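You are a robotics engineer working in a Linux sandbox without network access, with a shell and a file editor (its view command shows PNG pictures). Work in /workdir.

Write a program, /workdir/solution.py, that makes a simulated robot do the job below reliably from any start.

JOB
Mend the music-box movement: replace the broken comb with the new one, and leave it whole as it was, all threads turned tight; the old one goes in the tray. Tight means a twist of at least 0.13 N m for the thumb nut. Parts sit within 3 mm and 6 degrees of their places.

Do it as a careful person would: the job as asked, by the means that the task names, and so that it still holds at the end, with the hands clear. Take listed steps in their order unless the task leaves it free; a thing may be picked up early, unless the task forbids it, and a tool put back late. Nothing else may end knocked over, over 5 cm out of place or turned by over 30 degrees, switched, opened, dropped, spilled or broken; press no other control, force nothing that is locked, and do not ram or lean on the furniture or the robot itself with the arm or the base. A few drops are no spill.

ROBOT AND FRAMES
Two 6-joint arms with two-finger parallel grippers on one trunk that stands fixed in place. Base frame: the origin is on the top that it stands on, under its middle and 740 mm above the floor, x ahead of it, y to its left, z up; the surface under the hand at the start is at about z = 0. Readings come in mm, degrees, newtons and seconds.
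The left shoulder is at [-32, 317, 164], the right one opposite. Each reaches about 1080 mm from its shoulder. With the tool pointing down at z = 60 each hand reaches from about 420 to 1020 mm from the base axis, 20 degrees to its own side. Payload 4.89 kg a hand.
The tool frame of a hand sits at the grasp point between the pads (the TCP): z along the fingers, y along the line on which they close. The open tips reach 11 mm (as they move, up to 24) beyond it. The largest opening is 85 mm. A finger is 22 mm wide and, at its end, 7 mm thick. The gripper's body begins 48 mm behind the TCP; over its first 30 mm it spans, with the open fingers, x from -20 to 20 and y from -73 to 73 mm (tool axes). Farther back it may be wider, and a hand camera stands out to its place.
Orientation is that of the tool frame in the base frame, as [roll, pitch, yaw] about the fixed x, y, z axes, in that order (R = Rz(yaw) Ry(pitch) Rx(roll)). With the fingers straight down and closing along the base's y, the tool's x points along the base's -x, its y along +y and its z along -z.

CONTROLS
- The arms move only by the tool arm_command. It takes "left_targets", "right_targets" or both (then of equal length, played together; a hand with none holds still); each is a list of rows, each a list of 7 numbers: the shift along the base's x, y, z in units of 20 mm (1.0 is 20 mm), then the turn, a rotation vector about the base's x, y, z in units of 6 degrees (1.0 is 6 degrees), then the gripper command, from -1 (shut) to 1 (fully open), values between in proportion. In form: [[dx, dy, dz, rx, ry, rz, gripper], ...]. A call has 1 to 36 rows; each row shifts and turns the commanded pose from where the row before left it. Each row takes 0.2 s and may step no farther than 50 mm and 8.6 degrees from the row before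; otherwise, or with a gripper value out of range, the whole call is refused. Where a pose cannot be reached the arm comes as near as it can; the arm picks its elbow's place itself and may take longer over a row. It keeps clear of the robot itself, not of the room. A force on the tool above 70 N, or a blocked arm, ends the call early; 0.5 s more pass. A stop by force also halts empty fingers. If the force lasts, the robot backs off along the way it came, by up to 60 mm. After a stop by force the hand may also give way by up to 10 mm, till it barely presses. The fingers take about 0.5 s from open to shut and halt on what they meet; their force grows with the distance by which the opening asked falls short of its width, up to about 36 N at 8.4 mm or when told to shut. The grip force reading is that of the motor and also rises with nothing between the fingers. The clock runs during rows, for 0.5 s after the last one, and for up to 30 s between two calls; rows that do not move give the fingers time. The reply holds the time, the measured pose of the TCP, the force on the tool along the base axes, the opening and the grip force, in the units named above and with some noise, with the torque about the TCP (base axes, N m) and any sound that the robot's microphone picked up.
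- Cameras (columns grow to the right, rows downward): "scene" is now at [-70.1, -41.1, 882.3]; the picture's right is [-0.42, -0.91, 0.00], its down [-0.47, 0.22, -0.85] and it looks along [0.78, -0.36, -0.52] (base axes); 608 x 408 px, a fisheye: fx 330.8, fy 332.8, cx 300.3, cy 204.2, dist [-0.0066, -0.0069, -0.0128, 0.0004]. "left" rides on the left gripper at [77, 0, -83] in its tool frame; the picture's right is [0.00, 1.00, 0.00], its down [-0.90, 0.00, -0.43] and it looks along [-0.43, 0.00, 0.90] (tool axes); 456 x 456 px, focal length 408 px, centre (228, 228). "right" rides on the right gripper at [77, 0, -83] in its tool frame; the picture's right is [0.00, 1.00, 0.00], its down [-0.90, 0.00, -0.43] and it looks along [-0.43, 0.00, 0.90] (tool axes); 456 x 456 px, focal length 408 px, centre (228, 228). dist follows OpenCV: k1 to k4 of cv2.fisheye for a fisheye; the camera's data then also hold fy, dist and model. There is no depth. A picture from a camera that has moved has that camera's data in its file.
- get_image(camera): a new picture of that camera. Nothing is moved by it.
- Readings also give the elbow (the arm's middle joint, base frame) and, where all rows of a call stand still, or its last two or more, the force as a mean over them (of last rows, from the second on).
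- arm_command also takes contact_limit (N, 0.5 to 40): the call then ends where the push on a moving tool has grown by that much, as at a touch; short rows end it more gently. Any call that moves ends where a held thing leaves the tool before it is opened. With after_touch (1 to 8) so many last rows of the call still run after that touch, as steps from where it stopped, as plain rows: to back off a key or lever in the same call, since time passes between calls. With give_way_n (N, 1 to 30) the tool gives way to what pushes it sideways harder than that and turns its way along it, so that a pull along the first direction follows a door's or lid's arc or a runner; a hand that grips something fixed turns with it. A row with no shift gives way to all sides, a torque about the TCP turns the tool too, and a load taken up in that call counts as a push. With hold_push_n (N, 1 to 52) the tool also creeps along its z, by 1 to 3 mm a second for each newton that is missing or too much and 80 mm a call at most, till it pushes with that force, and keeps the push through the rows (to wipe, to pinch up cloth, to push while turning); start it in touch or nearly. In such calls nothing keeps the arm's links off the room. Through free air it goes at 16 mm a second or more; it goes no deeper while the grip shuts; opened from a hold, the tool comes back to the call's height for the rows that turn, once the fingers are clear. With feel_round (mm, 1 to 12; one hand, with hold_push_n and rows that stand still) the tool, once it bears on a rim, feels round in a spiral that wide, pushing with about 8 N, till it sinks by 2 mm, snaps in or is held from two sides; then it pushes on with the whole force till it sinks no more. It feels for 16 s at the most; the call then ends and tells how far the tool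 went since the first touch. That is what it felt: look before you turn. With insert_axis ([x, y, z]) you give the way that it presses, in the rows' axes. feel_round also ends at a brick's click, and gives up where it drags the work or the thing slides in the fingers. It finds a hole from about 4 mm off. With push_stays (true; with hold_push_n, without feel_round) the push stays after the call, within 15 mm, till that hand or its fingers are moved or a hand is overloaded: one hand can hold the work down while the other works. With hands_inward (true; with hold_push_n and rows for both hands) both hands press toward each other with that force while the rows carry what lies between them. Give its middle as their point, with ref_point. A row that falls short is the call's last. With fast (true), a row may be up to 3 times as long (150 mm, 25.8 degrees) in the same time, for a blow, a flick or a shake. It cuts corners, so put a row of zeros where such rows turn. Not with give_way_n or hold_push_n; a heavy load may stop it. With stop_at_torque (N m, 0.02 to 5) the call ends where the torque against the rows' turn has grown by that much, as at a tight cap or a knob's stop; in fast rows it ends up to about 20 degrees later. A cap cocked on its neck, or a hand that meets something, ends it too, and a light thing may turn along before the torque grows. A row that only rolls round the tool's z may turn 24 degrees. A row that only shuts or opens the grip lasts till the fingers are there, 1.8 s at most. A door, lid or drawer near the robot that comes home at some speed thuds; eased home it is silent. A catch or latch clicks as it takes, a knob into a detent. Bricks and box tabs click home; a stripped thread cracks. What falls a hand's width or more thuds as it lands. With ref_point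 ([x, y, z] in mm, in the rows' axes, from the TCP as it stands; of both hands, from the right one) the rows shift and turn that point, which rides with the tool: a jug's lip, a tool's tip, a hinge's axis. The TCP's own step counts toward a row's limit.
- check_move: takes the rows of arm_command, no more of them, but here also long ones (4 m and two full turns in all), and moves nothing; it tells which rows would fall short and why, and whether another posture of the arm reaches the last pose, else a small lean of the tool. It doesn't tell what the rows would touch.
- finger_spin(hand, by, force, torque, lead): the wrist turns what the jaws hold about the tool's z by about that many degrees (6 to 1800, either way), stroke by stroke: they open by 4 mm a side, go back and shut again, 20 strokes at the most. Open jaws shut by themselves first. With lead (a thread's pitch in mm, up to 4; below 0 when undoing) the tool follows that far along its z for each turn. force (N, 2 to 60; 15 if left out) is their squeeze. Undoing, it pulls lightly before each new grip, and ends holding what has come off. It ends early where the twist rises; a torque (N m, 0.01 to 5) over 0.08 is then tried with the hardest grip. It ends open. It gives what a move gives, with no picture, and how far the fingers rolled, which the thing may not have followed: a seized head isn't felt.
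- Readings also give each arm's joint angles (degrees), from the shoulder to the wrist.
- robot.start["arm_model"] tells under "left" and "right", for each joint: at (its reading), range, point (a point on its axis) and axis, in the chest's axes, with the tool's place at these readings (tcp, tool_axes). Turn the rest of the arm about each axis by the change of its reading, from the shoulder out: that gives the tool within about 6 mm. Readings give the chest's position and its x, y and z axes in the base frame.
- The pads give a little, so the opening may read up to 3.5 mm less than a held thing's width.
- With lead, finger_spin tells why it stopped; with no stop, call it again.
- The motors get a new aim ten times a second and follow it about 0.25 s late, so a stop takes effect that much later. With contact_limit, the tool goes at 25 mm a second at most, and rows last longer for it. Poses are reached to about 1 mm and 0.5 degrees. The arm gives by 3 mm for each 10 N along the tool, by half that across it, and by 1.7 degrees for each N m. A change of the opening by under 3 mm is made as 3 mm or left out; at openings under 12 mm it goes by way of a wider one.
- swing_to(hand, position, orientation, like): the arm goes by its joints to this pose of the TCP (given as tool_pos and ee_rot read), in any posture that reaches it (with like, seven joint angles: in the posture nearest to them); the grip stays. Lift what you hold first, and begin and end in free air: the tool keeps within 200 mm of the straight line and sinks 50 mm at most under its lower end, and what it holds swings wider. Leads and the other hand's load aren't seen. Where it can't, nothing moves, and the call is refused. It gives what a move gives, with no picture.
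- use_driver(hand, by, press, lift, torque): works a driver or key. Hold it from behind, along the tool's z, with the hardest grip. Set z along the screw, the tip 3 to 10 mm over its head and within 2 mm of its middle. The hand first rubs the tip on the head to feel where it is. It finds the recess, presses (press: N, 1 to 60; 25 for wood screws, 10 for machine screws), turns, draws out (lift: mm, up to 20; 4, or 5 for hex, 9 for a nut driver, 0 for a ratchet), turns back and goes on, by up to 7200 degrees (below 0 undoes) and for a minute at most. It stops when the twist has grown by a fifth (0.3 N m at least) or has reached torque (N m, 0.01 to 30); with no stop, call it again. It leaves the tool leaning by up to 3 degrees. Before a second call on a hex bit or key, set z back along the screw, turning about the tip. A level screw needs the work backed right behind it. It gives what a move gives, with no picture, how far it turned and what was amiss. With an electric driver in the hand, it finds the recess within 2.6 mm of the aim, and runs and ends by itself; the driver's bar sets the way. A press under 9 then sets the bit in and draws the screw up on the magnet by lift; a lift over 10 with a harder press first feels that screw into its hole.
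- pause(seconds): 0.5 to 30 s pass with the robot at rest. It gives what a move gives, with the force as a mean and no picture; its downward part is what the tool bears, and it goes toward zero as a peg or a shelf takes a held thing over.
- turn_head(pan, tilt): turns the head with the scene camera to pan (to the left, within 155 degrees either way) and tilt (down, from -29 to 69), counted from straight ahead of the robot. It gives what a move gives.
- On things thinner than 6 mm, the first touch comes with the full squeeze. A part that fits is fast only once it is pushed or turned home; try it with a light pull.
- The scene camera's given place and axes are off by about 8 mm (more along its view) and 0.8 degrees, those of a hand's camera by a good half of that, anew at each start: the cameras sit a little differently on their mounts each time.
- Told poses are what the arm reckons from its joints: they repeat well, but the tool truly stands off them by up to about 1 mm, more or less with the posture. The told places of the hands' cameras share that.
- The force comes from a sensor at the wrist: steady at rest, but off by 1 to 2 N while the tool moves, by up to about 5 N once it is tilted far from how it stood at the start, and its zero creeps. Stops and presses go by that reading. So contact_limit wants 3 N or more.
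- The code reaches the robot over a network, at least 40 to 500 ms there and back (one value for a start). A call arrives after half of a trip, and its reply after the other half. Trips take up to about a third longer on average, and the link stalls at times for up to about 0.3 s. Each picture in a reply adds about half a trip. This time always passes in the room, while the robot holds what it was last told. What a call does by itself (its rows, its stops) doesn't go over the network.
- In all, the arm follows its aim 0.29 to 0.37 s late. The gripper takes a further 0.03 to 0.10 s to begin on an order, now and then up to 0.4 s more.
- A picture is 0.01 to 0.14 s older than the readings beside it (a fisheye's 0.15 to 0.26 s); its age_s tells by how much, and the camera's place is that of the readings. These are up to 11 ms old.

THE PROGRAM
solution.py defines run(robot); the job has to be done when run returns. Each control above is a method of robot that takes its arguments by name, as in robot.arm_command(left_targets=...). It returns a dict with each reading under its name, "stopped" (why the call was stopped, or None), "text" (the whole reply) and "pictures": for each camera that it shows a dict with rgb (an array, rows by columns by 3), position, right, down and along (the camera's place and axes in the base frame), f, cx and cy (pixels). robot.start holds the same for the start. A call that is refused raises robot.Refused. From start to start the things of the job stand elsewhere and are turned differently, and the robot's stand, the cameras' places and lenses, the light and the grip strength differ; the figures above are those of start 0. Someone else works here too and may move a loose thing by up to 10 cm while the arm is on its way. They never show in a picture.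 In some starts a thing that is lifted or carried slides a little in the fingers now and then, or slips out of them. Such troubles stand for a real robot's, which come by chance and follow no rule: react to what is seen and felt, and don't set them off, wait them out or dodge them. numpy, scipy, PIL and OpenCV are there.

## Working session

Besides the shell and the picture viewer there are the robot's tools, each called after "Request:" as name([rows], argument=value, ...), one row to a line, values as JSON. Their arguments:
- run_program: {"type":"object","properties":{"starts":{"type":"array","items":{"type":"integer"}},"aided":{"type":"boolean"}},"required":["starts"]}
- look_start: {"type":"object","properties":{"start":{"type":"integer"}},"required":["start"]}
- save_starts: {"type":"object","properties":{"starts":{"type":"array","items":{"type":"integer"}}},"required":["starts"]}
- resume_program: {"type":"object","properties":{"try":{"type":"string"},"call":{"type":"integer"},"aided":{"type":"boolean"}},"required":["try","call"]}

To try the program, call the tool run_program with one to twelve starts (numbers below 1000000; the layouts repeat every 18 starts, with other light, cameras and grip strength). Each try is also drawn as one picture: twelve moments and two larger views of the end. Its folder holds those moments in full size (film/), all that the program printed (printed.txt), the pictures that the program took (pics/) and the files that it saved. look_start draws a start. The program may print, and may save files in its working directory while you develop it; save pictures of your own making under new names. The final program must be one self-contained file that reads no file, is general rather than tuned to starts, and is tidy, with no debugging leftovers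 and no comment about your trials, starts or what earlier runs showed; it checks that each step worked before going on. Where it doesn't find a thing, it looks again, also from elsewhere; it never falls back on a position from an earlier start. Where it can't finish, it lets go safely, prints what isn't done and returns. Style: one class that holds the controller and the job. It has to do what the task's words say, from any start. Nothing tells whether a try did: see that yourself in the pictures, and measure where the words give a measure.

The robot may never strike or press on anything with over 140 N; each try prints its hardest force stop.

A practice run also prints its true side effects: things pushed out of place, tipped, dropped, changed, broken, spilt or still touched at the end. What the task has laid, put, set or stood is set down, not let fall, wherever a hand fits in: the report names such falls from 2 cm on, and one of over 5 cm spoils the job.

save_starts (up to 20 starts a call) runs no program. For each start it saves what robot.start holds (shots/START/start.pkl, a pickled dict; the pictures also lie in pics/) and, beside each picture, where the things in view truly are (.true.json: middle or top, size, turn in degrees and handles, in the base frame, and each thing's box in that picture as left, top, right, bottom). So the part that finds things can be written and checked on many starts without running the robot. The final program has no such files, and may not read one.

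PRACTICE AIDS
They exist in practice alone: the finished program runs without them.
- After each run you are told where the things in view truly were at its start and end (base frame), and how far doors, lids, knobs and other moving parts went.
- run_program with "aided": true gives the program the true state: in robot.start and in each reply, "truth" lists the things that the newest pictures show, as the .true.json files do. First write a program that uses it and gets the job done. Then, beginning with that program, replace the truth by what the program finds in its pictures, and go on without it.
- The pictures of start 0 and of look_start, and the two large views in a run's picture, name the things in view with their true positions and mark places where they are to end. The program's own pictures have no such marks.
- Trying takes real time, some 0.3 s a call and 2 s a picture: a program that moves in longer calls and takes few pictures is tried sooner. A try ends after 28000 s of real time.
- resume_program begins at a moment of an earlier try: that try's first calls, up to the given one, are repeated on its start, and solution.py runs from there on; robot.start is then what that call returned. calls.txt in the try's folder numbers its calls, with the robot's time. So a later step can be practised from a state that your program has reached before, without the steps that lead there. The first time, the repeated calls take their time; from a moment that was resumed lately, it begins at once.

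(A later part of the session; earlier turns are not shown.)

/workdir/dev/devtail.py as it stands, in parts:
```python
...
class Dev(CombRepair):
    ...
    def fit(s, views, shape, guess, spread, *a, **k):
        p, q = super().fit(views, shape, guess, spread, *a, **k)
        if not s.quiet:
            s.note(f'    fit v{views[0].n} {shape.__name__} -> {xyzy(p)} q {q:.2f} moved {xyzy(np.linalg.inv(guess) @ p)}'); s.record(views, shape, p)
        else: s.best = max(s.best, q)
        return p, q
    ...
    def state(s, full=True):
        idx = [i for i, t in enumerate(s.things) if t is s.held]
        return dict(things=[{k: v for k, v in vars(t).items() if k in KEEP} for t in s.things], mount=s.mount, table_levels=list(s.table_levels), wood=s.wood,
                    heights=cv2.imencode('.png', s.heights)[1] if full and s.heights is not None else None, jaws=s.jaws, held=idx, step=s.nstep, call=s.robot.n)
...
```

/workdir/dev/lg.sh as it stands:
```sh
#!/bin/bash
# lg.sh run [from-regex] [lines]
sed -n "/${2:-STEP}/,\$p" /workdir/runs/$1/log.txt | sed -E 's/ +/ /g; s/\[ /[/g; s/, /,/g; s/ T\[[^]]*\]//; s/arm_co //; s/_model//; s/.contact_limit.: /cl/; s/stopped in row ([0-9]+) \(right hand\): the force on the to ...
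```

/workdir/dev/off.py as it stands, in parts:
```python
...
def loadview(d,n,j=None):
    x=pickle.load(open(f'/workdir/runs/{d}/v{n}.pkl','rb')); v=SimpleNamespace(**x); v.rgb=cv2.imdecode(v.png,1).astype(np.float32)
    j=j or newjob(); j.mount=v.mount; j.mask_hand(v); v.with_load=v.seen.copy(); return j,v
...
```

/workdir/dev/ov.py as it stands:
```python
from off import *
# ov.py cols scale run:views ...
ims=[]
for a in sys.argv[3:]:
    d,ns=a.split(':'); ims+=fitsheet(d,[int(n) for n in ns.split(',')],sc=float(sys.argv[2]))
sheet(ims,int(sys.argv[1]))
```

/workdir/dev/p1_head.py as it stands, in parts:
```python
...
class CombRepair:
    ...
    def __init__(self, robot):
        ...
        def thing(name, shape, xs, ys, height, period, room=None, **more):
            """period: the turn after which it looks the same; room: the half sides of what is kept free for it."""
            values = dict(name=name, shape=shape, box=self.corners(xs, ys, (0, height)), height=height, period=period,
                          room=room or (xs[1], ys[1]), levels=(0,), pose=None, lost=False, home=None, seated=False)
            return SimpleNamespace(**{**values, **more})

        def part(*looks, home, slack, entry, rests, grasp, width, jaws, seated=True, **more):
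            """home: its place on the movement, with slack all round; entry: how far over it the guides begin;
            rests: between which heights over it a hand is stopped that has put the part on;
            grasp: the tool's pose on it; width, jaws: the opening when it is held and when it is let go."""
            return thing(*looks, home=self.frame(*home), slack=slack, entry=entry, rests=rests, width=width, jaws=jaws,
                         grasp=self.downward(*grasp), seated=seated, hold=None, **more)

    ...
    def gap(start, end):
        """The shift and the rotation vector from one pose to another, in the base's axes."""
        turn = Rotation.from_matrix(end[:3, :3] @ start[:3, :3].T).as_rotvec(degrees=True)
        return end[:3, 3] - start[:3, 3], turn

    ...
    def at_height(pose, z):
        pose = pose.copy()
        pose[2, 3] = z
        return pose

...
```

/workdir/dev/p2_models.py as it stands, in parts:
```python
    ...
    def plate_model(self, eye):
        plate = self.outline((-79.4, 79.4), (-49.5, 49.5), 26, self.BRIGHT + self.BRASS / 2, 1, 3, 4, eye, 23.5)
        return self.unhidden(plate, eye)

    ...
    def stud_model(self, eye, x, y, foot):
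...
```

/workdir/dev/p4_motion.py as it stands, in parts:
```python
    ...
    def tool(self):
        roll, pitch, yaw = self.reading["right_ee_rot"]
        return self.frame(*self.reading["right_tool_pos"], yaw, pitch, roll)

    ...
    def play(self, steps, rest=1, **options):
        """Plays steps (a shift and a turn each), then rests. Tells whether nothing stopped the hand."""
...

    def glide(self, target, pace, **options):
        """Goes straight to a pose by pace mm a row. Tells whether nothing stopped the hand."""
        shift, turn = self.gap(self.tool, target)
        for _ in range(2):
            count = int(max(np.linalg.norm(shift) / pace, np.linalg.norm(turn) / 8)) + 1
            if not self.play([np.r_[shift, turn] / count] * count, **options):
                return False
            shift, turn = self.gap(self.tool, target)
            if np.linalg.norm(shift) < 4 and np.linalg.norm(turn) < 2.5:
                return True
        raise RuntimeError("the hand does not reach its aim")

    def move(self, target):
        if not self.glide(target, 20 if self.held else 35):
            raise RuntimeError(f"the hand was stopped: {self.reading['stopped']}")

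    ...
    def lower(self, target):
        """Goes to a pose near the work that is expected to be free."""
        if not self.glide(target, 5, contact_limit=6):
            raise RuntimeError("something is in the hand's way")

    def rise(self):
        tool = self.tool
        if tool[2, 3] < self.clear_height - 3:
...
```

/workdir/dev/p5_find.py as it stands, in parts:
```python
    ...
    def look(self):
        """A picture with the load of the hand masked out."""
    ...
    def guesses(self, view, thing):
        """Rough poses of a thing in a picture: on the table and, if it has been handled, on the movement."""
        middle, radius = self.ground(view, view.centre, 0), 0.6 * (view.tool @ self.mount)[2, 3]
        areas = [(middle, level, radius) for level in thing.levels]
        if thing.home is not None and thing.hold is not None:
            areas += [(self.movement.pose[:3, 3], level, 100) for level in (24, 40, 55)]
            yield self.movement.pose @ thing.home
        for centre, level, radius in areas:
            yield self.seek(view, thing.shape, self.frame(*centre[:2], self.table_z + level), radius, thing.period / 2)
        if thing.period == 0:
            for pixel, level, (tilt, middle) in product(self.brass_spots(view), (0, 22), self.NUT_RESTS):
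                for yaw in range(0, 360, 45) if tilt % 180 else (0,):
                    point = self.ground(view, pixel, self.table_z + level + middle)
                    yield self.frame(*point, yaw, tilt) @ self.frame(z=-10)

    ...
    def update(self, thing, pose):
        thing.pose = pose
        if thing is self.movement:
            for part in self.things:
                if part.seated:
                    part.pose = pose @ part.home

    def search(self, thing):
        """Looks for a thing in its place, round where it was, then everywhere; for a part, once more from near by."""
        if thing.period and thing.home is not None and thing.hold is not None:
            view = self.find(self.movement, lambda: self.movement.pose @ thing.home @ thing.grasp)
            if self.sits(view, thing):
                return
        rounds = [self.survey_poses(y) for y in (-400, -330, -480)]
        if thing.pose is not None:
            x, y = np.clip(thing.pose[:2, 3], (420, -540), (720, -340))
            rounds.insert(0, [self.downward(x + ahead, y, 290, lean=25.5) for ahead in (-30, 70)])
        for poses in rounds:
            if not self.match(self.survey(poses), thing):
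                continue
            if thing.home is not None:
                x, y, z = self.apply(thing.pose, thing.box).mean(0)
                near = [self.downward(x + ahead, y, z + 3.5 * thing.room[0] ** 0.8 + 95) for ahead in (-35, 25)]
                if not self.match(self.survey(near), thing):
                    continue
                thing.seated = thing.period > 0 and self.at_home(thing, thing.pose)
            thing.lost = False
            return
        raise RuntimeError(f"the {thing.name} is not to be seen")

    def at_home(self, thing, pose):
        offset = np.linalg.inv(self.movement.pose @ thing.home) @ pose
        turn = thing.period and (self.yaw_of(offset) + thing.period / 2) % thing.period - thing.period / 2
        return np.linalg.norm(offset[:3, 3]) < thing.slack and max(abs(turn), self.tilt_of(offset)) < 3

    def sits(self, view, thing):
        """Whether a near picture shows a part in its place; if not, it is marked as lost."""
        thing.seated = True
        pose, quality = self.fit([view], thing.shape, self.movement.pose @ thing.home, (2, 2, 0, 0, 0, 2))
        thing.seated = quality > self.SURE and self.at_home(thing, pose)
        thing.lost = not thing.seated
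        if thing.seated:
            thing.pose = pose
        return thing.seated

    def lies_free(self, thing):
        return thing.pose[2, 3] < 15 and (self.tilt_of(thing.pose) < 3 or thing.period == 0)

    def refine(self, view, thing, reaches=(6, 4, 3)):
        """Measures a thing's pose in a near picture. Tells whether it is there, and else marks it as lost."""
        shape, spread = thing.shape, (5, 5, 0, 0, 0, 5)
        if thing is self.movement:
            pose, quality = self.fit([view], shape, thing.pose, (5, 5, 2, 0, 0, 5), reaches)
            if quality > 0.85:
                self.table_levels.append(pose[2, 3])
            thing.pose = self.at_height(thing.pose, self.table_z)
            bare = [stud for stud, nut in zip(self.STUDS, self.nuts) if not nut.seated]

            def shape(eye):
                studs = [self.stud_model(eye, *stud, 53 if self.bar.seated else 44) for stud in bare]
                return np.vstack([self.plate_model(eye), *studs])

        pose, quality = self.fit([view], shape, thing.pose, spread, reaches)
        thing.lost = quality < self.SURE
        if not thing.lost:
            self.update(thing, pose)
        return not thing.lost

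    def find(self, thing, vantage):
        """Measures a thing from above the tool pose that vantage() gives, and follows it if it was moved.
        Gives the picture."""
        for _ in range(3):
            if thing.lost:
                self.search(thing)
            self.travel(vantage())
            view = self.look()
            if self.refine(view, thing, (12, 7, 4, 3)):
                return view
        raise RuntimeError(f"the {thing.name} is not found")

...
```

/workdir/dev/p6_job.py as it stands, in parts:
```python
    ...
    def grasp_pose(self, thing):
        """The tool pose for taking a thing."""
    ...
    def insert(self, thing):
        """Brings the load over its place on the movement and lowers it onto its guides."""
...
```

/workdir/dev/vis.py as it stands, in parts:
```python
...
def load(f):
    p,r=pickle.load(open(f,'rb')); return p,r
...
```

```bash
cd /workdir/dev && for s in 5 14; do echo == $s; ./lg.sh 013_start$s 'STEP 7' 24 150 | tail -18; done; grep -c feel_round ../runs/013_start*/log.txt; grep -h -A1 -B2 feel_round ../runs/013_start{0,1,7,9,10,12,13,17}/log.txt | sed -E 's/ +/ /g; s/ T\[[^]]*\]//; s/right joints allow[^|]*//' | cut -c1-130
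```

```text
== 5
 #139 [844.1,-461.2,36.3] [-179.9,0.0,-150.1] F[0.7,-0.4,0.3] o28.5 g0.2 {cl6} 
 #140 [843.2,-460.6,26.3] [-179.9,0.0,-150.1] F[0.5,-0.6,0.3] o28.5 g0.0 {cl4} 
 feel left -0.23
 #141 [843.2,-460.6,26.4] [-179.9,0.0,-150.1] F[0.5,-0.3,0.4] o16.0 g38.0 
 fit v37 bar -> [843.15 -460.67 0.53 29.81] q 0.91 moved [-0.36 0.34 0. 0.05]
 hold [0.06 0.05 25.87] was [-0.3 -0.29 25.87] turn [0. -0. -0.05]
 #143 [843.1,-460.7,47.1] [-179.9,0.0,-150.1] F[0.6,-0.3,-1.2] o16.0 g38.2 
 #144 [843.1,-460.5,118.1] [179.8,-0.1,-150.1] F[0.4,-0.1,-1.5] o16.0 g38.1 
 #145 [690.0,-339.9,289.5] [-179.8,-25.5,179.8] F[1.3,0.3,-1.9] o16.0 g37.5 
 #147 [773.5,-339.2,289.4] [-180.0,-25.3,179.9] F[0.8,0.5,-1.4] o16.0 g37.2 
 #148 [774.3,-340.2,289.3] [180.0,-25.2,179.9] F[0.6,0.7,-1.5] o16.0 g38.2 
TROUBLE RuntimeError('the hand does not reach its aim')
STEP 7 fitting the clamp bar call 148
 #149 [690.4,-339.8,289.3] [180.0,-25.2,179.9] F[1.2,0.6,-1.9] o16.0 g37.8 
 #151 [772.3,-340.4,289.6] [180.0,-25.3,179.9] F[0.5,0.4,-1.4] o16.0 g37.9 
 #152 [773.7,-340.0,289.3] [180.0,-25.2,179.9] F[0.5,0.3,-1.5] o16.0 g38.0 
TROUBLE RuntimeError('the hand does not reach its aim')
STEP 7 fitting the clamp bar call 152
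== 14
 #138 [851.3,-459.5,35.6] [179.6,-0.1,-179.5] F[0.0,0.8,-1.1] o28.3 g0.1 {cl6} 
 #139 [851.3,-459.3,25.4] [180.0,-0.1,-179.9] F[-0.2,0.6,-0.7] o28.3 g0.0 {cl4} 
 feel left -0.59
 #140 [851.3,-459.3,25.5] [180.0,-0.1,-179.9] F[-0.5,0.8,-0.3] o16.0 g40.6 
 fit v37 bar -> [850.6 -459.28 -0.01 0.16] q 0.96 moved [-0.6 0.02 -0. 0.04]
 hold [0.63 0.05 25.51] was [0.03 0.03 25.51] turn [0. -0. -0.04]
 #142 [851.0,-459.3,46.5] [180.0,-0.1,-179.9] F[-0.1,0.5,-2.1] o16.0 g40.7 
 #143 [851.3,-459.5,118.7] [180.0,-0.1,-179.9] F[0.0,0.3,-2.3] o16.0 g40.3 
 #144 [690.3,-340.4,289.5] [-179.8,-25.6,179.9] F[-0.9,0.7,0.3] o16.0 g40.7 
 #146 [774.2,-339.4,288.6] [-179.8,-25.2,179.9] F[-1.1,1.1,1.0] o16.0 g40.7 
 #147 [774.9,-340.3,288.6] [-179.8,-25.1,179.9] F[-0.9,1.2,1.0] o16.0 g41.0 
TROUBLE RuntimeError('the hand does not reach its aim')
STEP 7 fitting the clamp bar call 147
 #148 [689.5,-339.9,290.2] [179.8,-25.3,-179.9] F[-0.9,1.1,0.4] o16.0 g41.3 
 #150 [772.7,-340.3,289.5] [179.8,-25.4,-179.9] F[-1.0,0.9,0.5] o16.0 g40.6 
 #151 [773.3,-339.5,289.2] [179.8,-25.3,-179.9] F[-1.3,1.1,0.1] o16.0 g40.6 
TROUBLE RuntimeError('the hand does not reach its aim')
STEP 7 fitting the clamp bar call 151
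../runs/013_start0/log.txt:1
../runs/013_start1/log.txt:2
../runs/013_start10/log.txt:1
../runs/013_start11/log.txt:1
../runs/013_start12/log.txt:1
../runs/013_start13/log.txt:0
../runs/013_start14/log.txt:0
../runs/013_start17/log.txt:0
../runs/013_start5/log.txt:0
../runs/013_start6/log.txt:0
../runs/013_start7/log.txt:2
../runs/013_start9/log.txt:0
 #154 arm_co t728.7 [621.8, -468.6, 86.5] [179.6, -0.2, -158.1] F[-0.7, -0.5, -1.1] o16.0 g35.5 {'contact_limit': 4} STOP stopped 
 feel left 19.78
 #155 arm_co t738.2 [622.3, -469.1, 69.6] [179.4, -0.5, -158.2] F[-0.8, 0.4, 0.3] o16.0 g35.7 {'hold_push_n': 6, 'feel_round': 3} 
 | the right tool went since the first touch: [0.4, -0.5, -0.2]
--
 #171 arm_co t748.7 [553.5, -418.8, 76.3] [180.0, -0.2, -138.4] F[-0.1, 0.1, 0.7] o84.1 g42.3 {'contact_limit': 4} STOP stopped in
 feel left 28.97
 #172 arm_co t754.4 [552.8, -419.3, 50.1] [-179.8, 0.1, -138.4] F[-1.3, 0.6, -0.4] o84.1 g42.6 {'hold_push_n': 6, 'feel_round': 3}
 | the right tool went since the first touch: [-0.8, -0.6, -26.1]
--
 #200 arm_co t805.3 [547.4, -425.7, 88.6] [179.5, -0.1, 131.8] F[-0.1, 0.9, 0.2] o16.0 g42.7 {'contact_limit': 4} STOP stopped in 
 feel left 21.29
 #201 arm_co t810.4 [546.9, -425.0, 70.4] [179.8, -0.1, 131.7] F[0.0, 0.7, 0.2] o16.0 g42.7 {'hold_push_n': 6, 'feel_round': 3} ST
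 | the right tool went since the first touch: [-0.6, 1.1, -18.0]
--
 #126 arm_co t627.5 [639.5, -380.4, 76.0] [-179.7, 0.1, -105.8] F[1.0, 0.2, 0.9] o84.2 g40.5 {'contact_limit': 4} STOP stopped in 
 feel left 29.45
 #127 arm_co t632.9 [639.7, -381.2, 49.9] [-179.9, -0.5, -105.8] F[0.3, 0.0, 0.6] o84.2 g40.5 {'hold_push_n': 6, 'feel_round': 3} 
 | the right tool went since the first touch: [0.0, -0.8, -26.0]
--
 #153 arm_co t679.2 [637.7, -390.0, 88.0] [179.8, 0.1, 164.2] F[0.9, -0.4, 0.4] o15.8 g40.5 {'contact_limit': 4} STOP stopped in r
 feel left 21.11
 #154 arm_co t683.8 [636.5, -389.6, 70.1] [179.8, -0.1, 164.1] F[0.8, -0.2, 1.5] o15.8 g40.8 {'hold_push_n': 6, 'feel_round': 3} S
 | the right tool went since the first touch: [-1.4, 0.5, -18.0]
--
 #156 arm_co t659.7 [500.0, -509.4, 88.5] [179.6, -0.3, -159.3] F[-0.6, -1.0, 0.2] o16.1 g38.4 {'contact_limit': 4} STOP stopped i
 feel left 21.71
 #157 arm_co t663.5 [499.5, -508.9, 70.5] [179.6, -0.3, -159.3] F[0.2, -0.1, 0.4] o16.1 g39.2 {'hold_push_n': 6, 'feel_round': 3} 
 | the right tool went since the first touch: [-0.4, 0.7, -17.3]
--
 #193 arm_co t745.5 [665.1, -365.6, 88.1] [-179.9, 0.1, -154.6] F[-0.5, -0.6, 0.5] o15.8 g33.7 {'contact_limit': 4} STOP stopped i
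 feel left 20.25
 #194 arm_co t751.4 [663.1, -366.1, 70.9] [-179.7, 0.3, -154.6] F[1.1, 0.4, 1.3] o15.8 g34.0 {'hold_push_n': 6, 'feel_round': 3} S
 | the right tool went since the first touch: [-1.5, -0.6, 0.0]
```

```bash
cd /workdir/dev && for s in 0 7 10; do echo == $s; ./lg.sh 013_start$s 'STEP 7' 40 175 | sed -n '/v38/,/STEP 8/p' | grep -v "^ right joints"; done; grep -h "feel_round.*STOP" ../runs/013_start*/log.txt | sed 's/.*STOP//' | sort | uniq -c
```

```text
== 0
== 7
== 10
      7  stopped in row 2 (right hand): it sank and bears again, or is held from two sides; the commanded pose is now the measured one
```

```bash
cd /workdir/dev && python3 - <<'EOF'
s=open('off.py').read()
s+='''
def logged(d,n,name,k=0):
    fits,_=pickle.load(open(f'/workdir/runs/{d}/fits.pkl','rb')); F=[F for F in fits if F[0]==n and F[5]==name][k]
    j,v=loadview(d,n); j.mount=F[4]; v.seen=np.unpackbits(F[3]).reshape(456,456); setstate(j,v.state); return j,v,F[2]
def setstate(j,st):
    for t,x in zip(j.things,st['things']): vars(t).update(x)
    j.table_levels,j.wood=list(st['table_levels']),st['wood']; j.held=j.things[st['held'][0]] if st['held'] else None
def truth(v,*names): return [(t['name'],t['centre'],t['yaw'],t['tilt']) for t in v.truth if any(n in t['name'] for n in names)]
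'''
open('off.py','w').write(s)
EOF
python3 ov.py 3 1.3 013_start0:38,39 013_start7:39 013_start11:33,34,37
```

```text
(no output)
```

View /workdir/pics/a.png

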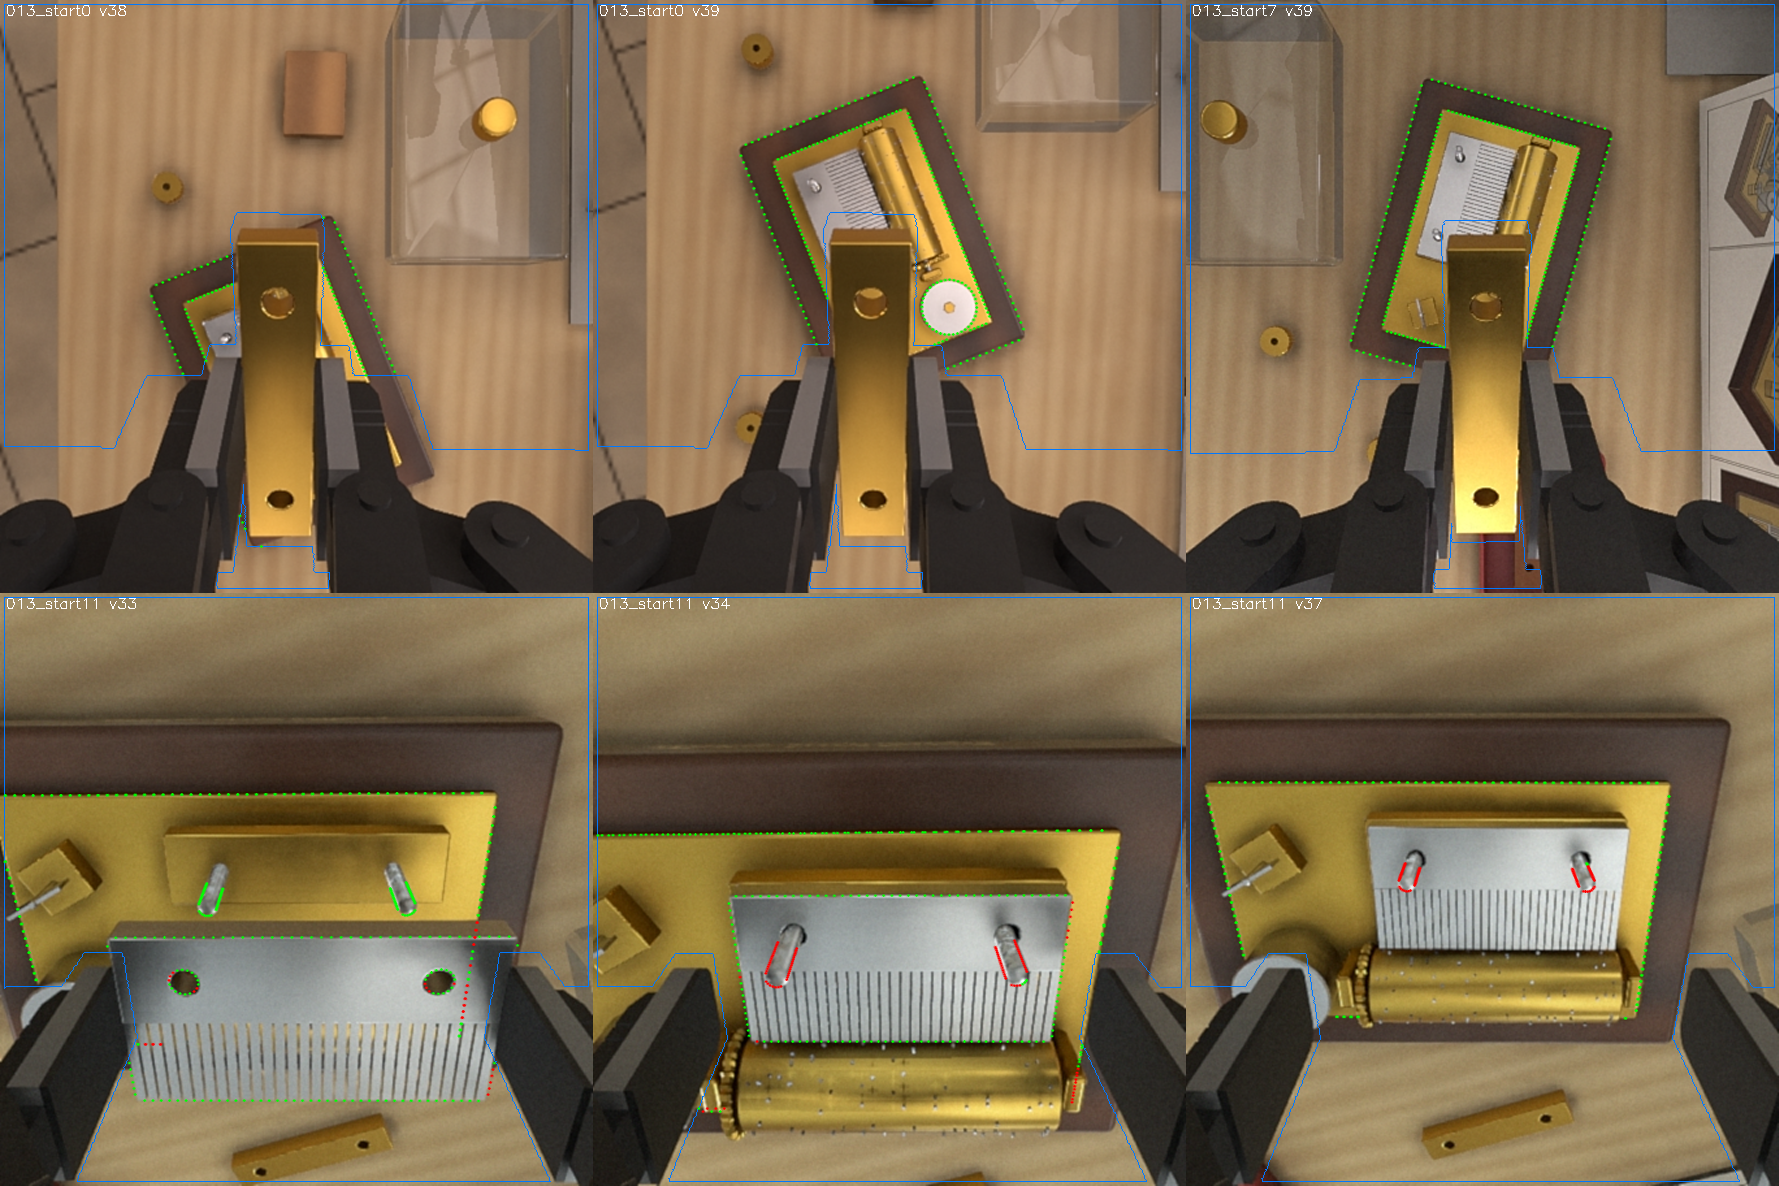

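```bash
cd /workdir/dev && for s in 0 7 10 13; do echo == $s; ./lg.sh 013_start$s 'STEP 7' 60 135 | sed -n '/match/,/STEP 8/p' | grep -v "^ right joints" | head -20; done
```

```text
== 0
 match [38,39] movement True best 1.00 (5s) [629.04 -435.11 -0. 21.94] tilt 0
 #149 [621.8,-469.6,118.9] [179.6,-0.1,-157.6] F[0.5,0.2,-0.9] o16.0 g35.6 
 fit v40 movement -> [629.84 -435.09 0.62 21.8 ] q 0.98 moved [0.75 -0.27 0.63 -0.14]
 fit v40 shape -> [629.83 -434.91 -0. 21.84] q 0.98 moved [0.8 -0.11 0. -0.09]
 #151 [622.2,-468.4,112.2] [179.6,-0.1,-158.1] F[-0.1,-0.3,-0.8] o16.0 g36.2 {cl6} 
 fit v41 bar -> [621.86 -468.35 86.48 21.79] q 0.66 moved [-0.2 0. 0. 0.09]
 hold [0.26 0.05 25.72] was [0.06 0.05 25.72] turn [0. 0. -0.09]
 fit v41 movement -> [629.85 -434.95 0.42 21.8 ] q 0.98 moved [0.01 -0.04 0.42 -0.04]
 fit v41 shape -> [629.84 -434.83 0. 21.84] q 0.98 moved [0.04 0.07 0. -0.01]
 #153 [622.2,-468.3,90.6] [179.6,-0.1,-158.1] F[-0.6,-0.1,-0.9] o16.0 g35.6 {cl6} 
 #154 [621.8,-468.6,86.5] [179.6,-0.2,-158.1] F[-0.7,-0.5,-1.1] o16.0 g35.5 {cl4} STOP touch r6
 feel left 19.78
 #155 [622.3,-469.1,69.6] [179.4,-0.5,-158.2] F[-0.8,0.4,0.3] o16.0 g35.7 {'hold_push_n': 6,'feel_round': 3} STOP stopped in row 2 (rig
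 #156 [622.3,-469.1,69.7] [179.4,-0.4,-158.2] F[-0.3,-0.3,0.3] o16.0 g35.9 {cl4} STOP touch r3
 feel left 2.98
 #157 [622.2,-469.1,69.7] [179.4,-0.4,-158.2] F[-0.4,0.1,-0.1] o28.0 g0.1 
 #158 [621.9,-469.2,94.5] [179.4,-0.4,-158.2] F[0.1,0.0,-0.9] o28.0 g0.1 
 fit v42 movement -> [629.7 -435.14 -0.23 21.8 ] q 0.95 moved [-0.24 -0.23 -0.23 -0.04]
 fit v42 shape -> [629.7 -434.94 -0. 21.86] q 0.94 moved [-0.17 -0.05 0. 0.03]
 fit v42 bar -> [621.89 -468.89 44. 21.79] q 0.95 moved [0.1 -0.6 0. -0.07]
== 7
 match [38,39] movement True best 1.00 (5s) [663.72 -368.29 -0.25 -15.79] tilt 0
 #147 [636.9,-389.5,117.9] [179.8,0.1,164.2] F[1.4,-0.4,-0.9] o15.8 g40.1 
 fit v40 movement -> [664.18 -368.29 -0.05 -15.83] q 0.98 moved [0.45 0.12 0.2 -0.05]
 fit v40 shape -> [664.21 -368.25 -0.24 -15.82] q 0.98 moved [0.46 0.17 0. -0.03]
 #149 [638.1,-389.8,112.9] [179.8,0.1,164.2] F[0.9,0.0,-0.7] o15.8 g41.0 {cl6} 
 fit v41 bar -> [637.98 -389.76 86.78 -16. ] q 0.74 moved [-0.13 -0.03 0. -0.29]
 hold [0.19 -0.06 26.12] was [0.06 -0.04 26.12] turn [0. -0. 0.29]
 fit v41 movement -> [664.1 -368.17 -0.07 -15.87] q 0.98 moved [-0.13 0.05 0.16 -0.05]
 fit v41 shape -> [664.13 -368.13 -0.23 -15.85] q 0.98 moved [-0.11 0.09 0. -0.03]
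 #151 [636.6,-389.5,90.3] [179.8,0.1,164.2] F[0.9,-0.2,-0.4] o15.8 g41.0 {cl6} 
 #152 [637.6,-389.9,91.0] [179.8,0.1,164.2] F[0.6,0.0,-0.8] o15.8 g40.7 
 #153 [637.7,-390.0,88.0] [179.8,0.1,164.2] F[0.9,-0.4,0.4] o15.8 g40.5 {cl4} STOP touch r5
 feel left 21.11
 #154 [636.5,-389.6,70.1] [179.8,-0.1,164.1] F[0.8,-0.2,1.5] o15.8 g40.8 {'hold_push_n': 6,'feel_round': 3} STOP stopped in row 2 (righ
 #155 [636.5,-389.6,70.2] [179.8,-0.1,164.2] F[1.0,-0.2,0.5] o15.8 g40.8 {cl4} STOP touch r3
 feel left 3.31
 #156 [636.5,-389.5,70.1] [179.8,-0.1,164.2] F[0.9,-0.2,0.5] o28.1 g0.0 
 #157 [636.5,-389.5,95.2] [179.8,0.0,164.2] F[0.8,0.4,-0.1] o28.1 g0.1 
 fit v42 movement -> [664.18 -368.26 -0.2 -15.93] q 0.95 moved [0.09 -0.11 0.02 -0.08]
 fit v42 shape -> [664.27 -368.05 -0.22 -15.87] q 0.93 moved [0.11 0.12 0. -0.02]
== 10
 match [38,39] movement True best 0.87 (5s) [508.17 -475.71 -0.44 20.97] tilt 0
 #150 [499.0,-509.9,117.2] [179.6,-0.3,-158.8] F[0.5,0.2,-0.7] o16.1 g38.6 
 fit v40 movement -> [509.92 -475.38 -0.16 20.78] q 0.98 moved [1.75 -0.31 0.28 -0.19]
 fit v40 shape -> [509.92 -475.32 -0.34 20.8 ] q 0.98 moved [1.77 -0.26 0. -0.17]
 #152 [501.5,-508.4,112.8] [179.6,-0.3,-159.3] F[0.0,-0.6,-0.6] o16.1 g39.0 {cl6} 
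 fit v41 bar -> [501.97 -508.31 86.68 20.99] q 0.68 moved [0.11 -0.07 0. 0.37]
 hold [-0.59 -0.29 26.12] was [-0.48 -0.23 26.12] turn [0. 0. -0.37]
 fit v41 movement -> [509.86 -475.39 -0.04 20.76] q 0.98 moved [-0.08 -0.04 0.29 -0.04]
 fit v41 shape -> [509.85 -475.29 -0.33 20.77] q 0.98 moved [-0.05 0.05 0. -0.03]
 #154 [500.3,-509.0,90.8] [179.6,-0.3,-159.3] F[0.2,-0.1,-0.7] o16.1 g39.0 {cl6} 
 #155 [500.3,-508.9,91.1] [179.6,-0.3,-159.3] F[0.3,-0.5,-0.9] o16.1 g38.4 
 #156 [500.0,-509.4,88.5] [179.6,-0.3,-159.3] F[-0.6,-1.0,0.2] o16.1 g38.4 {cl4} STOP touch r4
 feel left 21.71
 #157 [499.5,-508.9,70.5] [179.6,-0.3,-159.3] F[0.2,-0.1,0.4] o16.1 g39.2 {'hold_push_n': 6,'feel_round': 3} STOP stopped in row 2 (rig
 #158 [499.5,-508.9,70.5] [179.6,-0.3,-159.3] F[0.2,-0.3,1.1] o16.1 g38.6 {cl4} STOP touch r3
 feel left 3.71
 #159 [499.5,-508.9,70.5] [179.6,-0.3,-159.3] F[-0.3,-0.4,0.3] o27.9 g0.1 
 #160 [499.7,-508.8,95.8] [179.6,-0.3,-159.3] F[-0.3,-0.1,-0.2] o27.9 g0.0 
 fit v42 movement -> [510.15 -475.29 -0.47 20.85] q 0.95 moved [0.28 -0.11 -0.15 0.08]
 fit v42 shape -> [510.26 -475.02 -0.34 20.95] q 0.88 moved [0.48 0.11 0. 0.18]
== 13
 match [38,39] movement True best 0.98 (5s) [673.57 -386.99 -0.28 7.88] tilt 0
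 #144 [657.4,-418.3,117.9] [179.9,0.2,-172.3] F[-0.5,-0.2,-0.6] o15.8 g33.0 
 fit v40 movement -> [675.15 -387.26 0.42 7.72] q 0.98 moved [1.53 -0.49 0.7 -0.17]
 fit v40 shape -> [675.19 -387.04 -0.25 7.67] q 0.95 moved [1.6 -0.27 0. -0.21]
 #146 [659.2,-417.9,113.3] [180.0,-0.6,-172.3] F[-0.5,-0.4,-0.8] o15.8 g32.9 {cl6} 
 fit v41 bar -> [658.57 -417.93 87.14 7.67] q 0.78 moved [-0.11 0.07 -0. -0.06]
 hold [0.35 0.03 26.16] was [0.25 -0.04 26.16] turn [-0. -0. 0.06]
 fit v41 movement -> [675.31 -387.37 0.52 7.63] q 0.98 moved [0.08 -0.35 0.77 -0.04]
 fit v41 shape -> [675.37 -387.33 -0.23 7.68] q 0.98 moved [0.14 -0.32 0. 0.01]
 #148 [660.4,-417.7,90.6] [179.9,0.2,-172.3] F[-0.5,0.2,-0.6] o15.8 g32.6 {cl6} 
 #149 [659.0,-417.9,90.6] [179.9,0.2,-172.3] F[-0.2,0.2,-0.7] o15.8 g32.8 
 #150 [660.5,-417.6,90.9] [179.9,0.2,-172.3] F[-0.5,0.1,-1.0] o15.8 g32.7 
 #151 [659.4,-417.7,90.6] [179.9,0.2,-172.3] F[-0.4,-0.3,-0.5] o15.8 g32.9 
 #152 [659.1,-417.7,69.7] [179.9,0.1,-172.3] F[0.0,0.2,0.8] o15.8 g33.2 {cl4} STOP touch r17
 feel left 2.77
 #153 [659.1,-417.7,69.7] [179.9,0.1,-172.3] F[-0.3,0.0,0.4] o28.1 g0.1 
 #154 [659.4,-417.7,94.6] [179.9,0.1,-172.3] F[-0.2,-0.5,0.0] o28.4 g0.1 
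 fit v42 movement -> [675.57 -387.35 -0.9 7.91] q 0.95 moved [0.2 -0.04 -0.68 0.23]
 fit v42 shape -> [675.58 -387.15 -0.25 7.91] q 0.95 moved [0.23 0.15 0. 0.23]
 fit v42 bar -> [659.94 -417.6 43.75 7.66] q 0.92 moved [0.32 -0. 0. -0.25]
```

```bash
cd /workdir/dev && python3 - <<'EOF'
s=open('p5_find.py').read()
old=s[s.index("    def sits(self"):s.index("    def lies_free")]
new='''    def sits(self, thing):
        """Whether a picture from above shows a part in its place; if not, it is marked as lost."""
        last, thing.seated = thing.pose, True
        self.update(self.movement, self.movement.pose)
        view = self.find(self.movement, lambda: self.grasp_pose(thing))
        pose, quality = self.fit([view], thing.shape, thing.pose, (2, 2, 0, 0, 0, 2))
        thing.seated = quality > self.SURE and self.at_home(thing, pose)
        thing.pose, thing.lost = pose if thing.seated else last, not thing.seated
        return thing.seated

'''
s=s.replace(old,new)
s=s.replace('''        if thing.period and thing.home is not None and thing.hold is not None:
            view = self.find(self.movement, lambda: self.movement.pose @ thing.home @ thing.grasp)
            if self.sits(view, thing):
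                return
''','''        if thing.period and thing.hold is not None and self.sits(thing):
            return
''')
s=s.replace("if thing.home is not None and thing.hold is not None:","if thing.hold is not None:")
s=s.replace("(420, -540), (720, -340))","(420, -540), (670, -340))")
old=s[s.index("    def refine(self"):s.index("    def find(self")]
new='''    def refine(self, view, thing, reaches=(6, 4, 3)):
        """Measures a thing's pose in a near picture. Tells whether it is there, and else marks it as lost."""
        pose, quality = self.fit([view], thing.shape, thing.pose, (5, 5, 0, 0, 0, 5), reaches)
        thing.lost = quality < self.SURE
        if not thing.lost:
            self.update(thing, self.gauge(view, pose) if thing is self.movement else pose)
        return not thing.lost

    def gauge(self, view, pose):
        """Makes the movement's pose more exact: its height by all pictures so far, its place by the bare studs."""
        def shape(eye):
            studs = [self.stud_model(eye, *stud, 53 if self.bar.seated else 44)
                     for stud, nut in zip(self.STUDS, self.nuts)
                     if not nut.seated and (self.bar.seated or not self.new_comb.seated)]
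            return np.vstack([self.plate_model(eye), *studs])

        free, quality = self.fit([view], self.plate_model, pose, (2, 2, 2, 0, 0, 2), (4, 3))
        if quality > 0.9:
            self.table_levels.append(free[2, 3])
        return self.fit([view], shape, self.at_height(pose, self.table_z), (2, 2, 0, 0, 0, 2), (4, 3))[0]

'''
s=s.replace(old,new)
open('p5_find.py','w').write(s)

s=open('p1_head.py').read()
s=s.replace('''levels=(0,), pose=None, lost=False, home=None, seated=False)''','''levels=(0,), pose=None, lost=False, home=None,
                          seated=False, hold=None)''').replace("seated=seated, hold=None, **more)","seated=seated, **more)")
open('p1_head.py','w').write(s)

s=open('p6_job.py').read()
s=s.replace('''        view = self.look()
        self.refine(view, self.movement)
        if not self.sits(view, thing):
''','''        if not self.sits(thing):
''')
open('p6_job.py','w').write(s)

s=open('p4_motion.py').read()
old=s[s.index("    def glide"):s.index("    def move")]
new='''    def is_at(self, target):
        shift, turn = self.gap(self.tool, target)
        return np.linalg.norm(shift) < 4 and np.linalg.norm(turn) < 2.5

    def glide(self, target, pace, **options):
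        """Goes straight toward a pose by pace mm a row. Tells whether nothing stopped the hand."""
        for _ in range(2):
            shift, turn = self.gap(self.tool, target)
            count = int(max(np.linalg.norm(shift) / pace, np.linalg.norm(turn) / 8)) + 1
            if not self.play([np.r_[shift, turn] / count] * count, **options):
                return False
            if self.is_at(target):
                break
        return True

'''
s=s.replace(old,new)
s=s.replace('''            raise RuntimeError("something is in the hand's way")
''','''            raise RuntimeError("something is in the hand's way")
        if not self.is_at(target):
            raise RuntimeError("the hand does not reach its aim")
''')
open('p4_motion.py','w').write(s)
EOF
cat > t19.py <<'EOF'
from off import *
R={}
for d in sorted(glob.glob('../runs/013_start*')):
    d=d[8:]; fits,_=pickle.load(open(f'../runs/{d}/fits.pkl','rb')); seen=set()
    for F in fits:
        if F[5]!='shape' or F[0] in seen or (d=='013_start11' and F[0]>38): continue
        seen.add(F[0]); j,v,P=logged(d,F[0],'shape')
        p,q=j.fit([v],j.movement.shape,P,(5,5,0,0,0,5))
        key=(v.state['step'],j.held.name if j.held else '-','near' if v.tool[2,3]<116 else 'far')
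        R.setdefault(key,[]).append((q,d[9:],F[0]))
for k in sorted(R):
    r=sorted(R[k]); print(k,len(r),np.median([x[0] for x in r]).round(2),[f'{a:.2f}@{b}:{c}' for a,b,c in r[:3]])
EOF
python3 t19.py
```

```text
(1, '-', 'far') 24 0.94 ['0.91@0:8', '0.91@0:7', '0.93@11:8']
(2, '-', 'far') 12 0.95 ['0.74@13:11', '0.82@17:11', '0.95@0:11']
(2, '-', 'near') 12 0.94 ['0.64@17:12', '0.69@10:12', '0.78@13:12']
(3, '-', 'far') 12 0.92 ['0.86@11:15', '0.91@6:15', '0.91@0:15']
(3, '-', 'near') 12 0.92 ['0.85@0:16', '0.86@7:16', '0.86@9:16']
(4, '-', 'far') 13 0.97 ['0.95@5:19', '0.95@11:19', '0.95@9:19']
(4, '-', 'near') 12 0.95 ['0.76@17:20', '0.84@13:20', '0.95@0:20']
(5, '-', 'far') 12 0.97 ['0.92@1:31', '0.92@5:23', '0.92@10:23']
(5, '-', 'near') 12 0.74 ['0.65@11:24', '0.67@6:24', '0.69@17:24']
(6, '-', 'far') 2 0.94 ['0.88@1:40', '0.99@11:37']
(6, '-', 'near') 12 0.76 ['0.70@7:34', '0.70@0:34', '0.72@14:34']
(6, 'new comb', 'far') 12 0.99 ['0.95@0:32', '0.96@1:48', '0.99@9:32']
(6, 'new comb', 'near') 12 0.97 ['0.92@17:33', '0.94@12:33', '0.94@13:33']
(7, '-', 'near') 8 0.95 ['0.95@0:42', '0.95@9:42', '0.95@10:42']
(7, 'clamp bar', 'far') 11 0.98 ['0.97@17:46', '0.98@0:40', '0.98@10:40']
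(7, 'clamp bar', 'near') 8 0.98 ['0.98@0:41', '0.98@17:47', '0.98@9:41']
(8, 'thumb nut', 'far') 8 0.97 ['0.95@7:46', '0.97@12:58', '0.97@13:46']
(8, 'thumb nut', 'near') 8 0.97 ['0.93@10:47', '0.97@12:59', '0.97@1:63']
(9, 'thumb nut', 'far') 9 0.93 ['0.87@0:51', '0.88@17:64', '0.90@9:51']
(9, 'thumb nut', 'near') 8 0.92 ['0.90@0:52', '0.90@12:64', '0.92@9:52']
(10, '-', 'far') 8 0.94 ['0.84@12:70', '0.91@0:58', '0.93@9:58']
(10, 'dust cover', 'far') 16 0.98 ['0.94@0:57', '0.97@10:57', '0.98@12:69']
```

```bash
cd /workdir/dev && for s in 12 17 13; do echo == $s; grep -n "hold \[\|TROUBLE\|^STEP\|fit v.*\(bar\|nut\)_model" ../runs/013_start$s/log.txt | sed -E 's/ +/ /g' | grep -B5 -A1 "TROUBLE" | cut -c1-150; done
```

```text
== 12
231: fit v37 bar_model -> [ 474.78 -275.78 0.53 0.35] q 0.89 moved [-0.29 0.05 -0. -0.04]
232: hold [-0.1 -0.07 25.87] was [-0.39 -0.12 25.87] turn [-0. 0. 0.04]
246: fit v41 bar_model -> [ 663.26 -366.11 87.23 25.06] q 0.75 moved [-2.17 -0.04 0. -0.25]
247: hold [ 2.07 -0.12 25.88] was [-0.1 -0.07 25.87] turn [-0. -0. 0.25]
256: fit v42 bar_model -> [ 475.79 -276.05 0.53 0.4 ] q 0.97 moved [ 0.33 -0.23 0. -0.04]
257:TROUBLE RuntimeError('the clamp bar has slid in the fingers')
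258:STEP 7 fitting the clamp bar call 154
--
271: fit v45 bar_model -> [ 475.24 -276.21 0.53 0.26] q 0.90 moved [-0.43 -0.27 -0. -0.08]
272: hold [ 0.08 -0.06 25.87] was [-0.35 0.22 25.87] turn [0. 0. 0.08]
281: fit v47 bar_model -> [ 663.4 -365.49 87.23 25.11] q 0.78 moved [-1.58 0. -0. -0.31]
282: hold [ 1.66 -0.06 25.87] was [ 0.08 -0.06 25.87] turn [-0. 0. 0.31]
291: fit v48 bar_model -> [ 476.19 -276.06 0.53 0.57] q 0.96 moved [ 0.12 -0.06 0. -0.14]
292:TROUBLE RuntimeError('the clamp bar has slid in the fingers')
293:STEP 7 fitting the clamp bar call 176
== 17
239: fit v37 bar_model -> [ 510.88 -452.8 0.14 -0.29] q 0.90 moved [-0.26 -0.44 0. -0.04]
240: hold [-0.16 0.07 25.36] was [-0.42 0.51 25.36] turn [-0. 0. 0.04]
254: fit v41 bar_model -> [ 657.44 -377.83 86.94 23.74] q 0.60 moved [-1.74 -0. -0. 0.02]
255: hold [ 1.58 0.07 25.37] was [-0.16 0.07 25.36] turn [ 0. -0. -0.02]
264: fit v42 bar_model -> [ 511.4 -452.86 0.14 0.05] q 0.95 moved [-0.1 -0.08 0. 0.01]
265:TROUBLE RuntimeError('the clamp bar has slid in the fingers')
266:STEP 7 fitting the clamp bar call 162
--
341:STEP 9 tightening a thumb nut call 205
345: fit v54 nut_model -> [ 596.73 -503.23 0.18 0.09] q 0.98 moved [ 0.12 0.79 0. -0. ]
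348: fit v55 nut_model -> [ 597. -503.96 0.18 0.09] q 0.95 moved [ 0.27 -0.73 0. 0. ]
354: fit v56 nut_model -> [ 597.65 -503.87 0.18 0.09] q 0.95 moved [0.66 0.08 0. 0. ]
355: hold [ 0.84 -0.07 27.12] was [ 1.1 -0.68 27.11] turn [ 0. 0. -0.]
359:TROUBLE RuntimeError('the thumb nut slipped out of the fingers')
360:STEP 9 tightening a thumb nut call 217
== 13
315: fit v50 nut_model -> [ 772.08 -500.87 -0.56 -0.06] q 0.95 moved [ 0.47 -0.59 0. 0. ]
316: hold [ 0.05 0.02 27.36] was [ 0.79 -0.09 27.36] turn [ 0. -0. -0.]
326: fit v52 nut_model -> [ 684.14 -411.65 86.84 157.09] q 0.14 moved [ 0.83 -1.2 0. 0. ]
327: hold [-1.4 0.14 27.35] was [ 0.05 0.02 27.36] turn [ 0. -0. -0.]
342: fit v53 nut_model -> [ 699.76 -508.64 -0.27 60.4 ] q 0.95 moved [-0.69 0.06 0. -0. ]
343:TROUBLE RuntimeError('the thumb nut has slid in the fingers')
344:STEP 9 tightening a thumb nut call 206
```

```bash
cd /workdir/dev && for s in 1 17; do echo == $s; grep -B3 -A22 "TROUBLE.*slipped" ../runs/013_start$s/log.txt | sed -E 's/ +/ /g; s/\[ /[/g; s/, /,/g; s/ T\[[^]]*\]//; s/arm_co //; s/_model//; s/ F\[[^]]*\]//' | grep -v "^ view\|fit v.*\(shape\|movement\)" | cut -c1-150 | awk '/TROUBLE/{c=0} {c++} c<13'; done
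```

```text
== 1
 #82 t537.5 [546.6,-425.1,118.4] [179.8,0.0,131.2] o16.0 g43.3 
 #83 t539.2 [612.0,-357.7,118.6] [-179.8,-0.1,141.2] o0.0 g34.4 STOP stopped in row 5 (right hand): the held thing left the tool; the commanded pose i
 #84 t540.8 [612.1,-357.7,118.5] [-179.9,-0.1,141.2] o28.1 g0.1 
TROUBLE RuntimeError('the clamp bar slipped out of the fingers')
STEP 4 taking the clamp bar off call 84
 #85 t542.5 [547.0,-425.4,118.3] [179.9,0.0,131.6] o28.1 g0.0 
 fit v22 bar -> [547.64 -425.42 44.47 -48.55] q 0.10 moved [0. 0.38 0. -0.11]
 #87 t545.3 [581.6,-357.7,289.4] [-179.9,-25.4,-179.9] o28.1 g0.1 
 #89 t547.4 [681.4,-358.2,290.0] [-179.8,-25.6,-180.0] o28.1 g0.1 
 match [23,24] clamp bar True best 0.68 (8s) [553.93 -415.17 40.47 -48.97] tilt 0
 #91 t557.7 [519.5,-415.5,207.5] [179.9,0.0,179.9] o28.1 g0.1 
 #93 t559.5 [579.1,-414.7,206.5] [179.9,-0.1,180.0] o28.1 g0.1 
 match [25,26] clamp bar True best 0.73 (9s) [553.45 -416.06 44.46 -47.46] tilt 6
 #95 t571.5 [560.7,-413.0,117.5] [-174.2,-2.2,132.3] o28.1 g0.1 
 fit v27 bar -> [553.4 -415.7 44.46 -48.24] q 0.86 moved [-0.29 0.21 0.01 -0.77]
TROUBLE RuntimeError('the new comb slipped out of the fingers')
STEP 6 fitting the new comb call 144
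 #145 t668.0 [387.0,-415.6,117.8] [-179.7,0.0,-123.8] o85.1 g0.0 
 #146 t670.0 [554.2,-419.7,118.0] [179.9,0.0,-138.6] o85.1 g0.1 
 fit v40 comb -> [546.49 -425.19 36.33 -48.84] q 0.36 moved [0.25 -1.13 0. -0.38]
 #148 t672.9 [388.7,-423.8,290.4] [-179.8,-25.5,-179.7] o85.1 g0.0 
 #150 t674.9 [491.0,-423.1,289.7] [179.9,-25.4,180.0] o85.1 g0.0 
 match [41,42] new comb True best 1.00 (20s) [380.14 -422.88 12.33 -37.22] tilt 0
 #152 t697.7 [351.2,-413.9,222.0] [179.8,-0.1,179.9] o85.1 g0.0 
 #154 t699.5 [412.6,-413.7,222.2] [179.8,-0.2,-180.0] o85.1 g0.1 
 match [43,44] new comb True best 1.00 (22s) [379.91 -422.98 12.33 -37.16] tilt 0
 #156 t723.8 [384.5,-416.9,118.3] [-180.0,0.0,-127.4] o85.1 g0.0 
== 17
 #215 t967.0 [597.6,-504.2,39.0] [179.9,0.0,119.9] o22.1 g42.9 
 #216 t968.6 [597.8,-504.5,116.2] [179.9,0.0,119.9] o0.0 g33.6 STOP stopped in row 5 (right hand): the held thing left the tool; the commanded pose is
 #217 t970.3 [597.9,-504.4,116.6] [179.9,0.0,119.9] o36.1 g0.1 
TROUBLE RuntimeError('the thumb nut slipped out of the fingers')
STEP 9 tightening a thumb nut call 217
 #218 t973.2 [567.2,-503.8,289.9] [179.6,-25.4,-179.9] o36.1 g0.0 
 #220 t975.3 [666.9,-503.3,289.7] [-179.9,-25.8,179.9] o36.1 g0.1 
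 match [57,58] thumb nut True best 0.99 (3s) [595.02 -503.85 0.18 -4.99] tilt 0
 #222 t981.2 [560.3,-504.1,127.5] [-179.9,0.3,179.8] o36.1 g0.1 
 #224 t983.0 [620.1,-503.4,126.5] [-179.8,-0.1,-179.8] o36.1 g0.2 
 match [59,60] thumb nut True best 0.99 (3s) [596.6 -503.92 0.18 -0.82] tilt 0
 #226 t989.2 [597.1,-504.2,118.3] [-179.9,0.0,119.9] o36.1 g0.1 
 fit v61 nut -> [597.5 -502.92 0.18 -0.82] q 0.98 moved [0.88 1.01 0. 0. ]
 #228 t993.4 [597.1,-503.3,49.5] [-179.9,0.0,120.0] o36.1 g0.1 {'contact_limit': 6} 
 fit v62 nut -> [597.62 -503.43 0.18 -0.82] q 0.95 moved [0.13 -0.51 0. -0. ]
```

```bash
cd /workdir/dev && python3 ov.py 3 1.1 013_start1:22,25,27,29,40,43; python3 - <<'EOF'
import sys; sys.path.insert(0,'.')
from off import *
for n in (22,27,29): print(truth(loadview('013_start1',n)[1],'bar'))
EOF
./lg.sh 013_start1 'v27 bar' 16 150
```

```text
[('clamp bar', [555.0, -415.0, 49.0], -48.0, 180)]
[('clamp bar', [555.0, -415.0, 49.0], -48.0, 180)]
[('clamp bar', [554.0, -415.0, 49.0], -48.0, 180)]
 fit v27 bar -> [553.4 -415.7 44.46 -48.24] q 0.86 moved [-0.29 0.21 0.01 -0.77]
 #97 [557.3,-413.9,88.6] [-173.7,-1.8,131.4] F[-0.2,0.9,0.0] o28.1 g0.0 {cl6} 
 fit v28 bar -> [553.41 -415.61 44.46 -48.27] q 0.74 moved [-0.06 0.06 0. -0.03]
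 #99 [557.8,-413.9,79.9] [-174.1,-2.3,131.4] F[-0.6,0.6,0.1] o28.1 g0.0 {cl6} 
 #100 [556.2,-414.2,70.7] [-174.2,-2.3,131.4] F[-1.5,0.7,1.2] o28.1 g0.0 {cl4} 
 feel left 0.43
 #101 [556.2,-414.1,70.6] [-174.2,-2.3,131.9] F[-1.2,0.2,0.1] o16.4 g42.4 
 fit v29 bar -> [553.53 -415.79 44.46 -48.07] q 0.78 moved [0.25 -0.03 0.01 0.18]
 hold [-0.56 -0.46 26.32] was [-0.31 -0.43 26.33] turn [0.01 -0.02 -0.18]
 #103 [559.0,-412.1,92.4] [-175.3,-2.1,132.3] F[-0.5,0.6,-2.3] o16.0 g42.6 
 spot clamp bar [676. -300. 0.47 -30. ]
 #104 [561.1,-411.6,117.8] [-175.2,-2.1,132.3] F[-0.7,0.3,-2.0] o16.0 g42.7 
 #105 [675.2,-298.6,117.5] [179.8,-0.1,149.9] F[0.2,0.3,-0.7] o16.0 g42.4 
 #106 [674.5,-300.8,39.6] [179.8,-0.2,150.4] F[-1.1,0.4,-1.4] o16.0 g42.6 {cl4} 
 #107 [675.8,-299.2,24.5] [179.9,-0.2,150.4] F[-0.1,0.9,0.6] o16.0 g42.5 {cl4} STOP touch r13
 feel left 5.70
```

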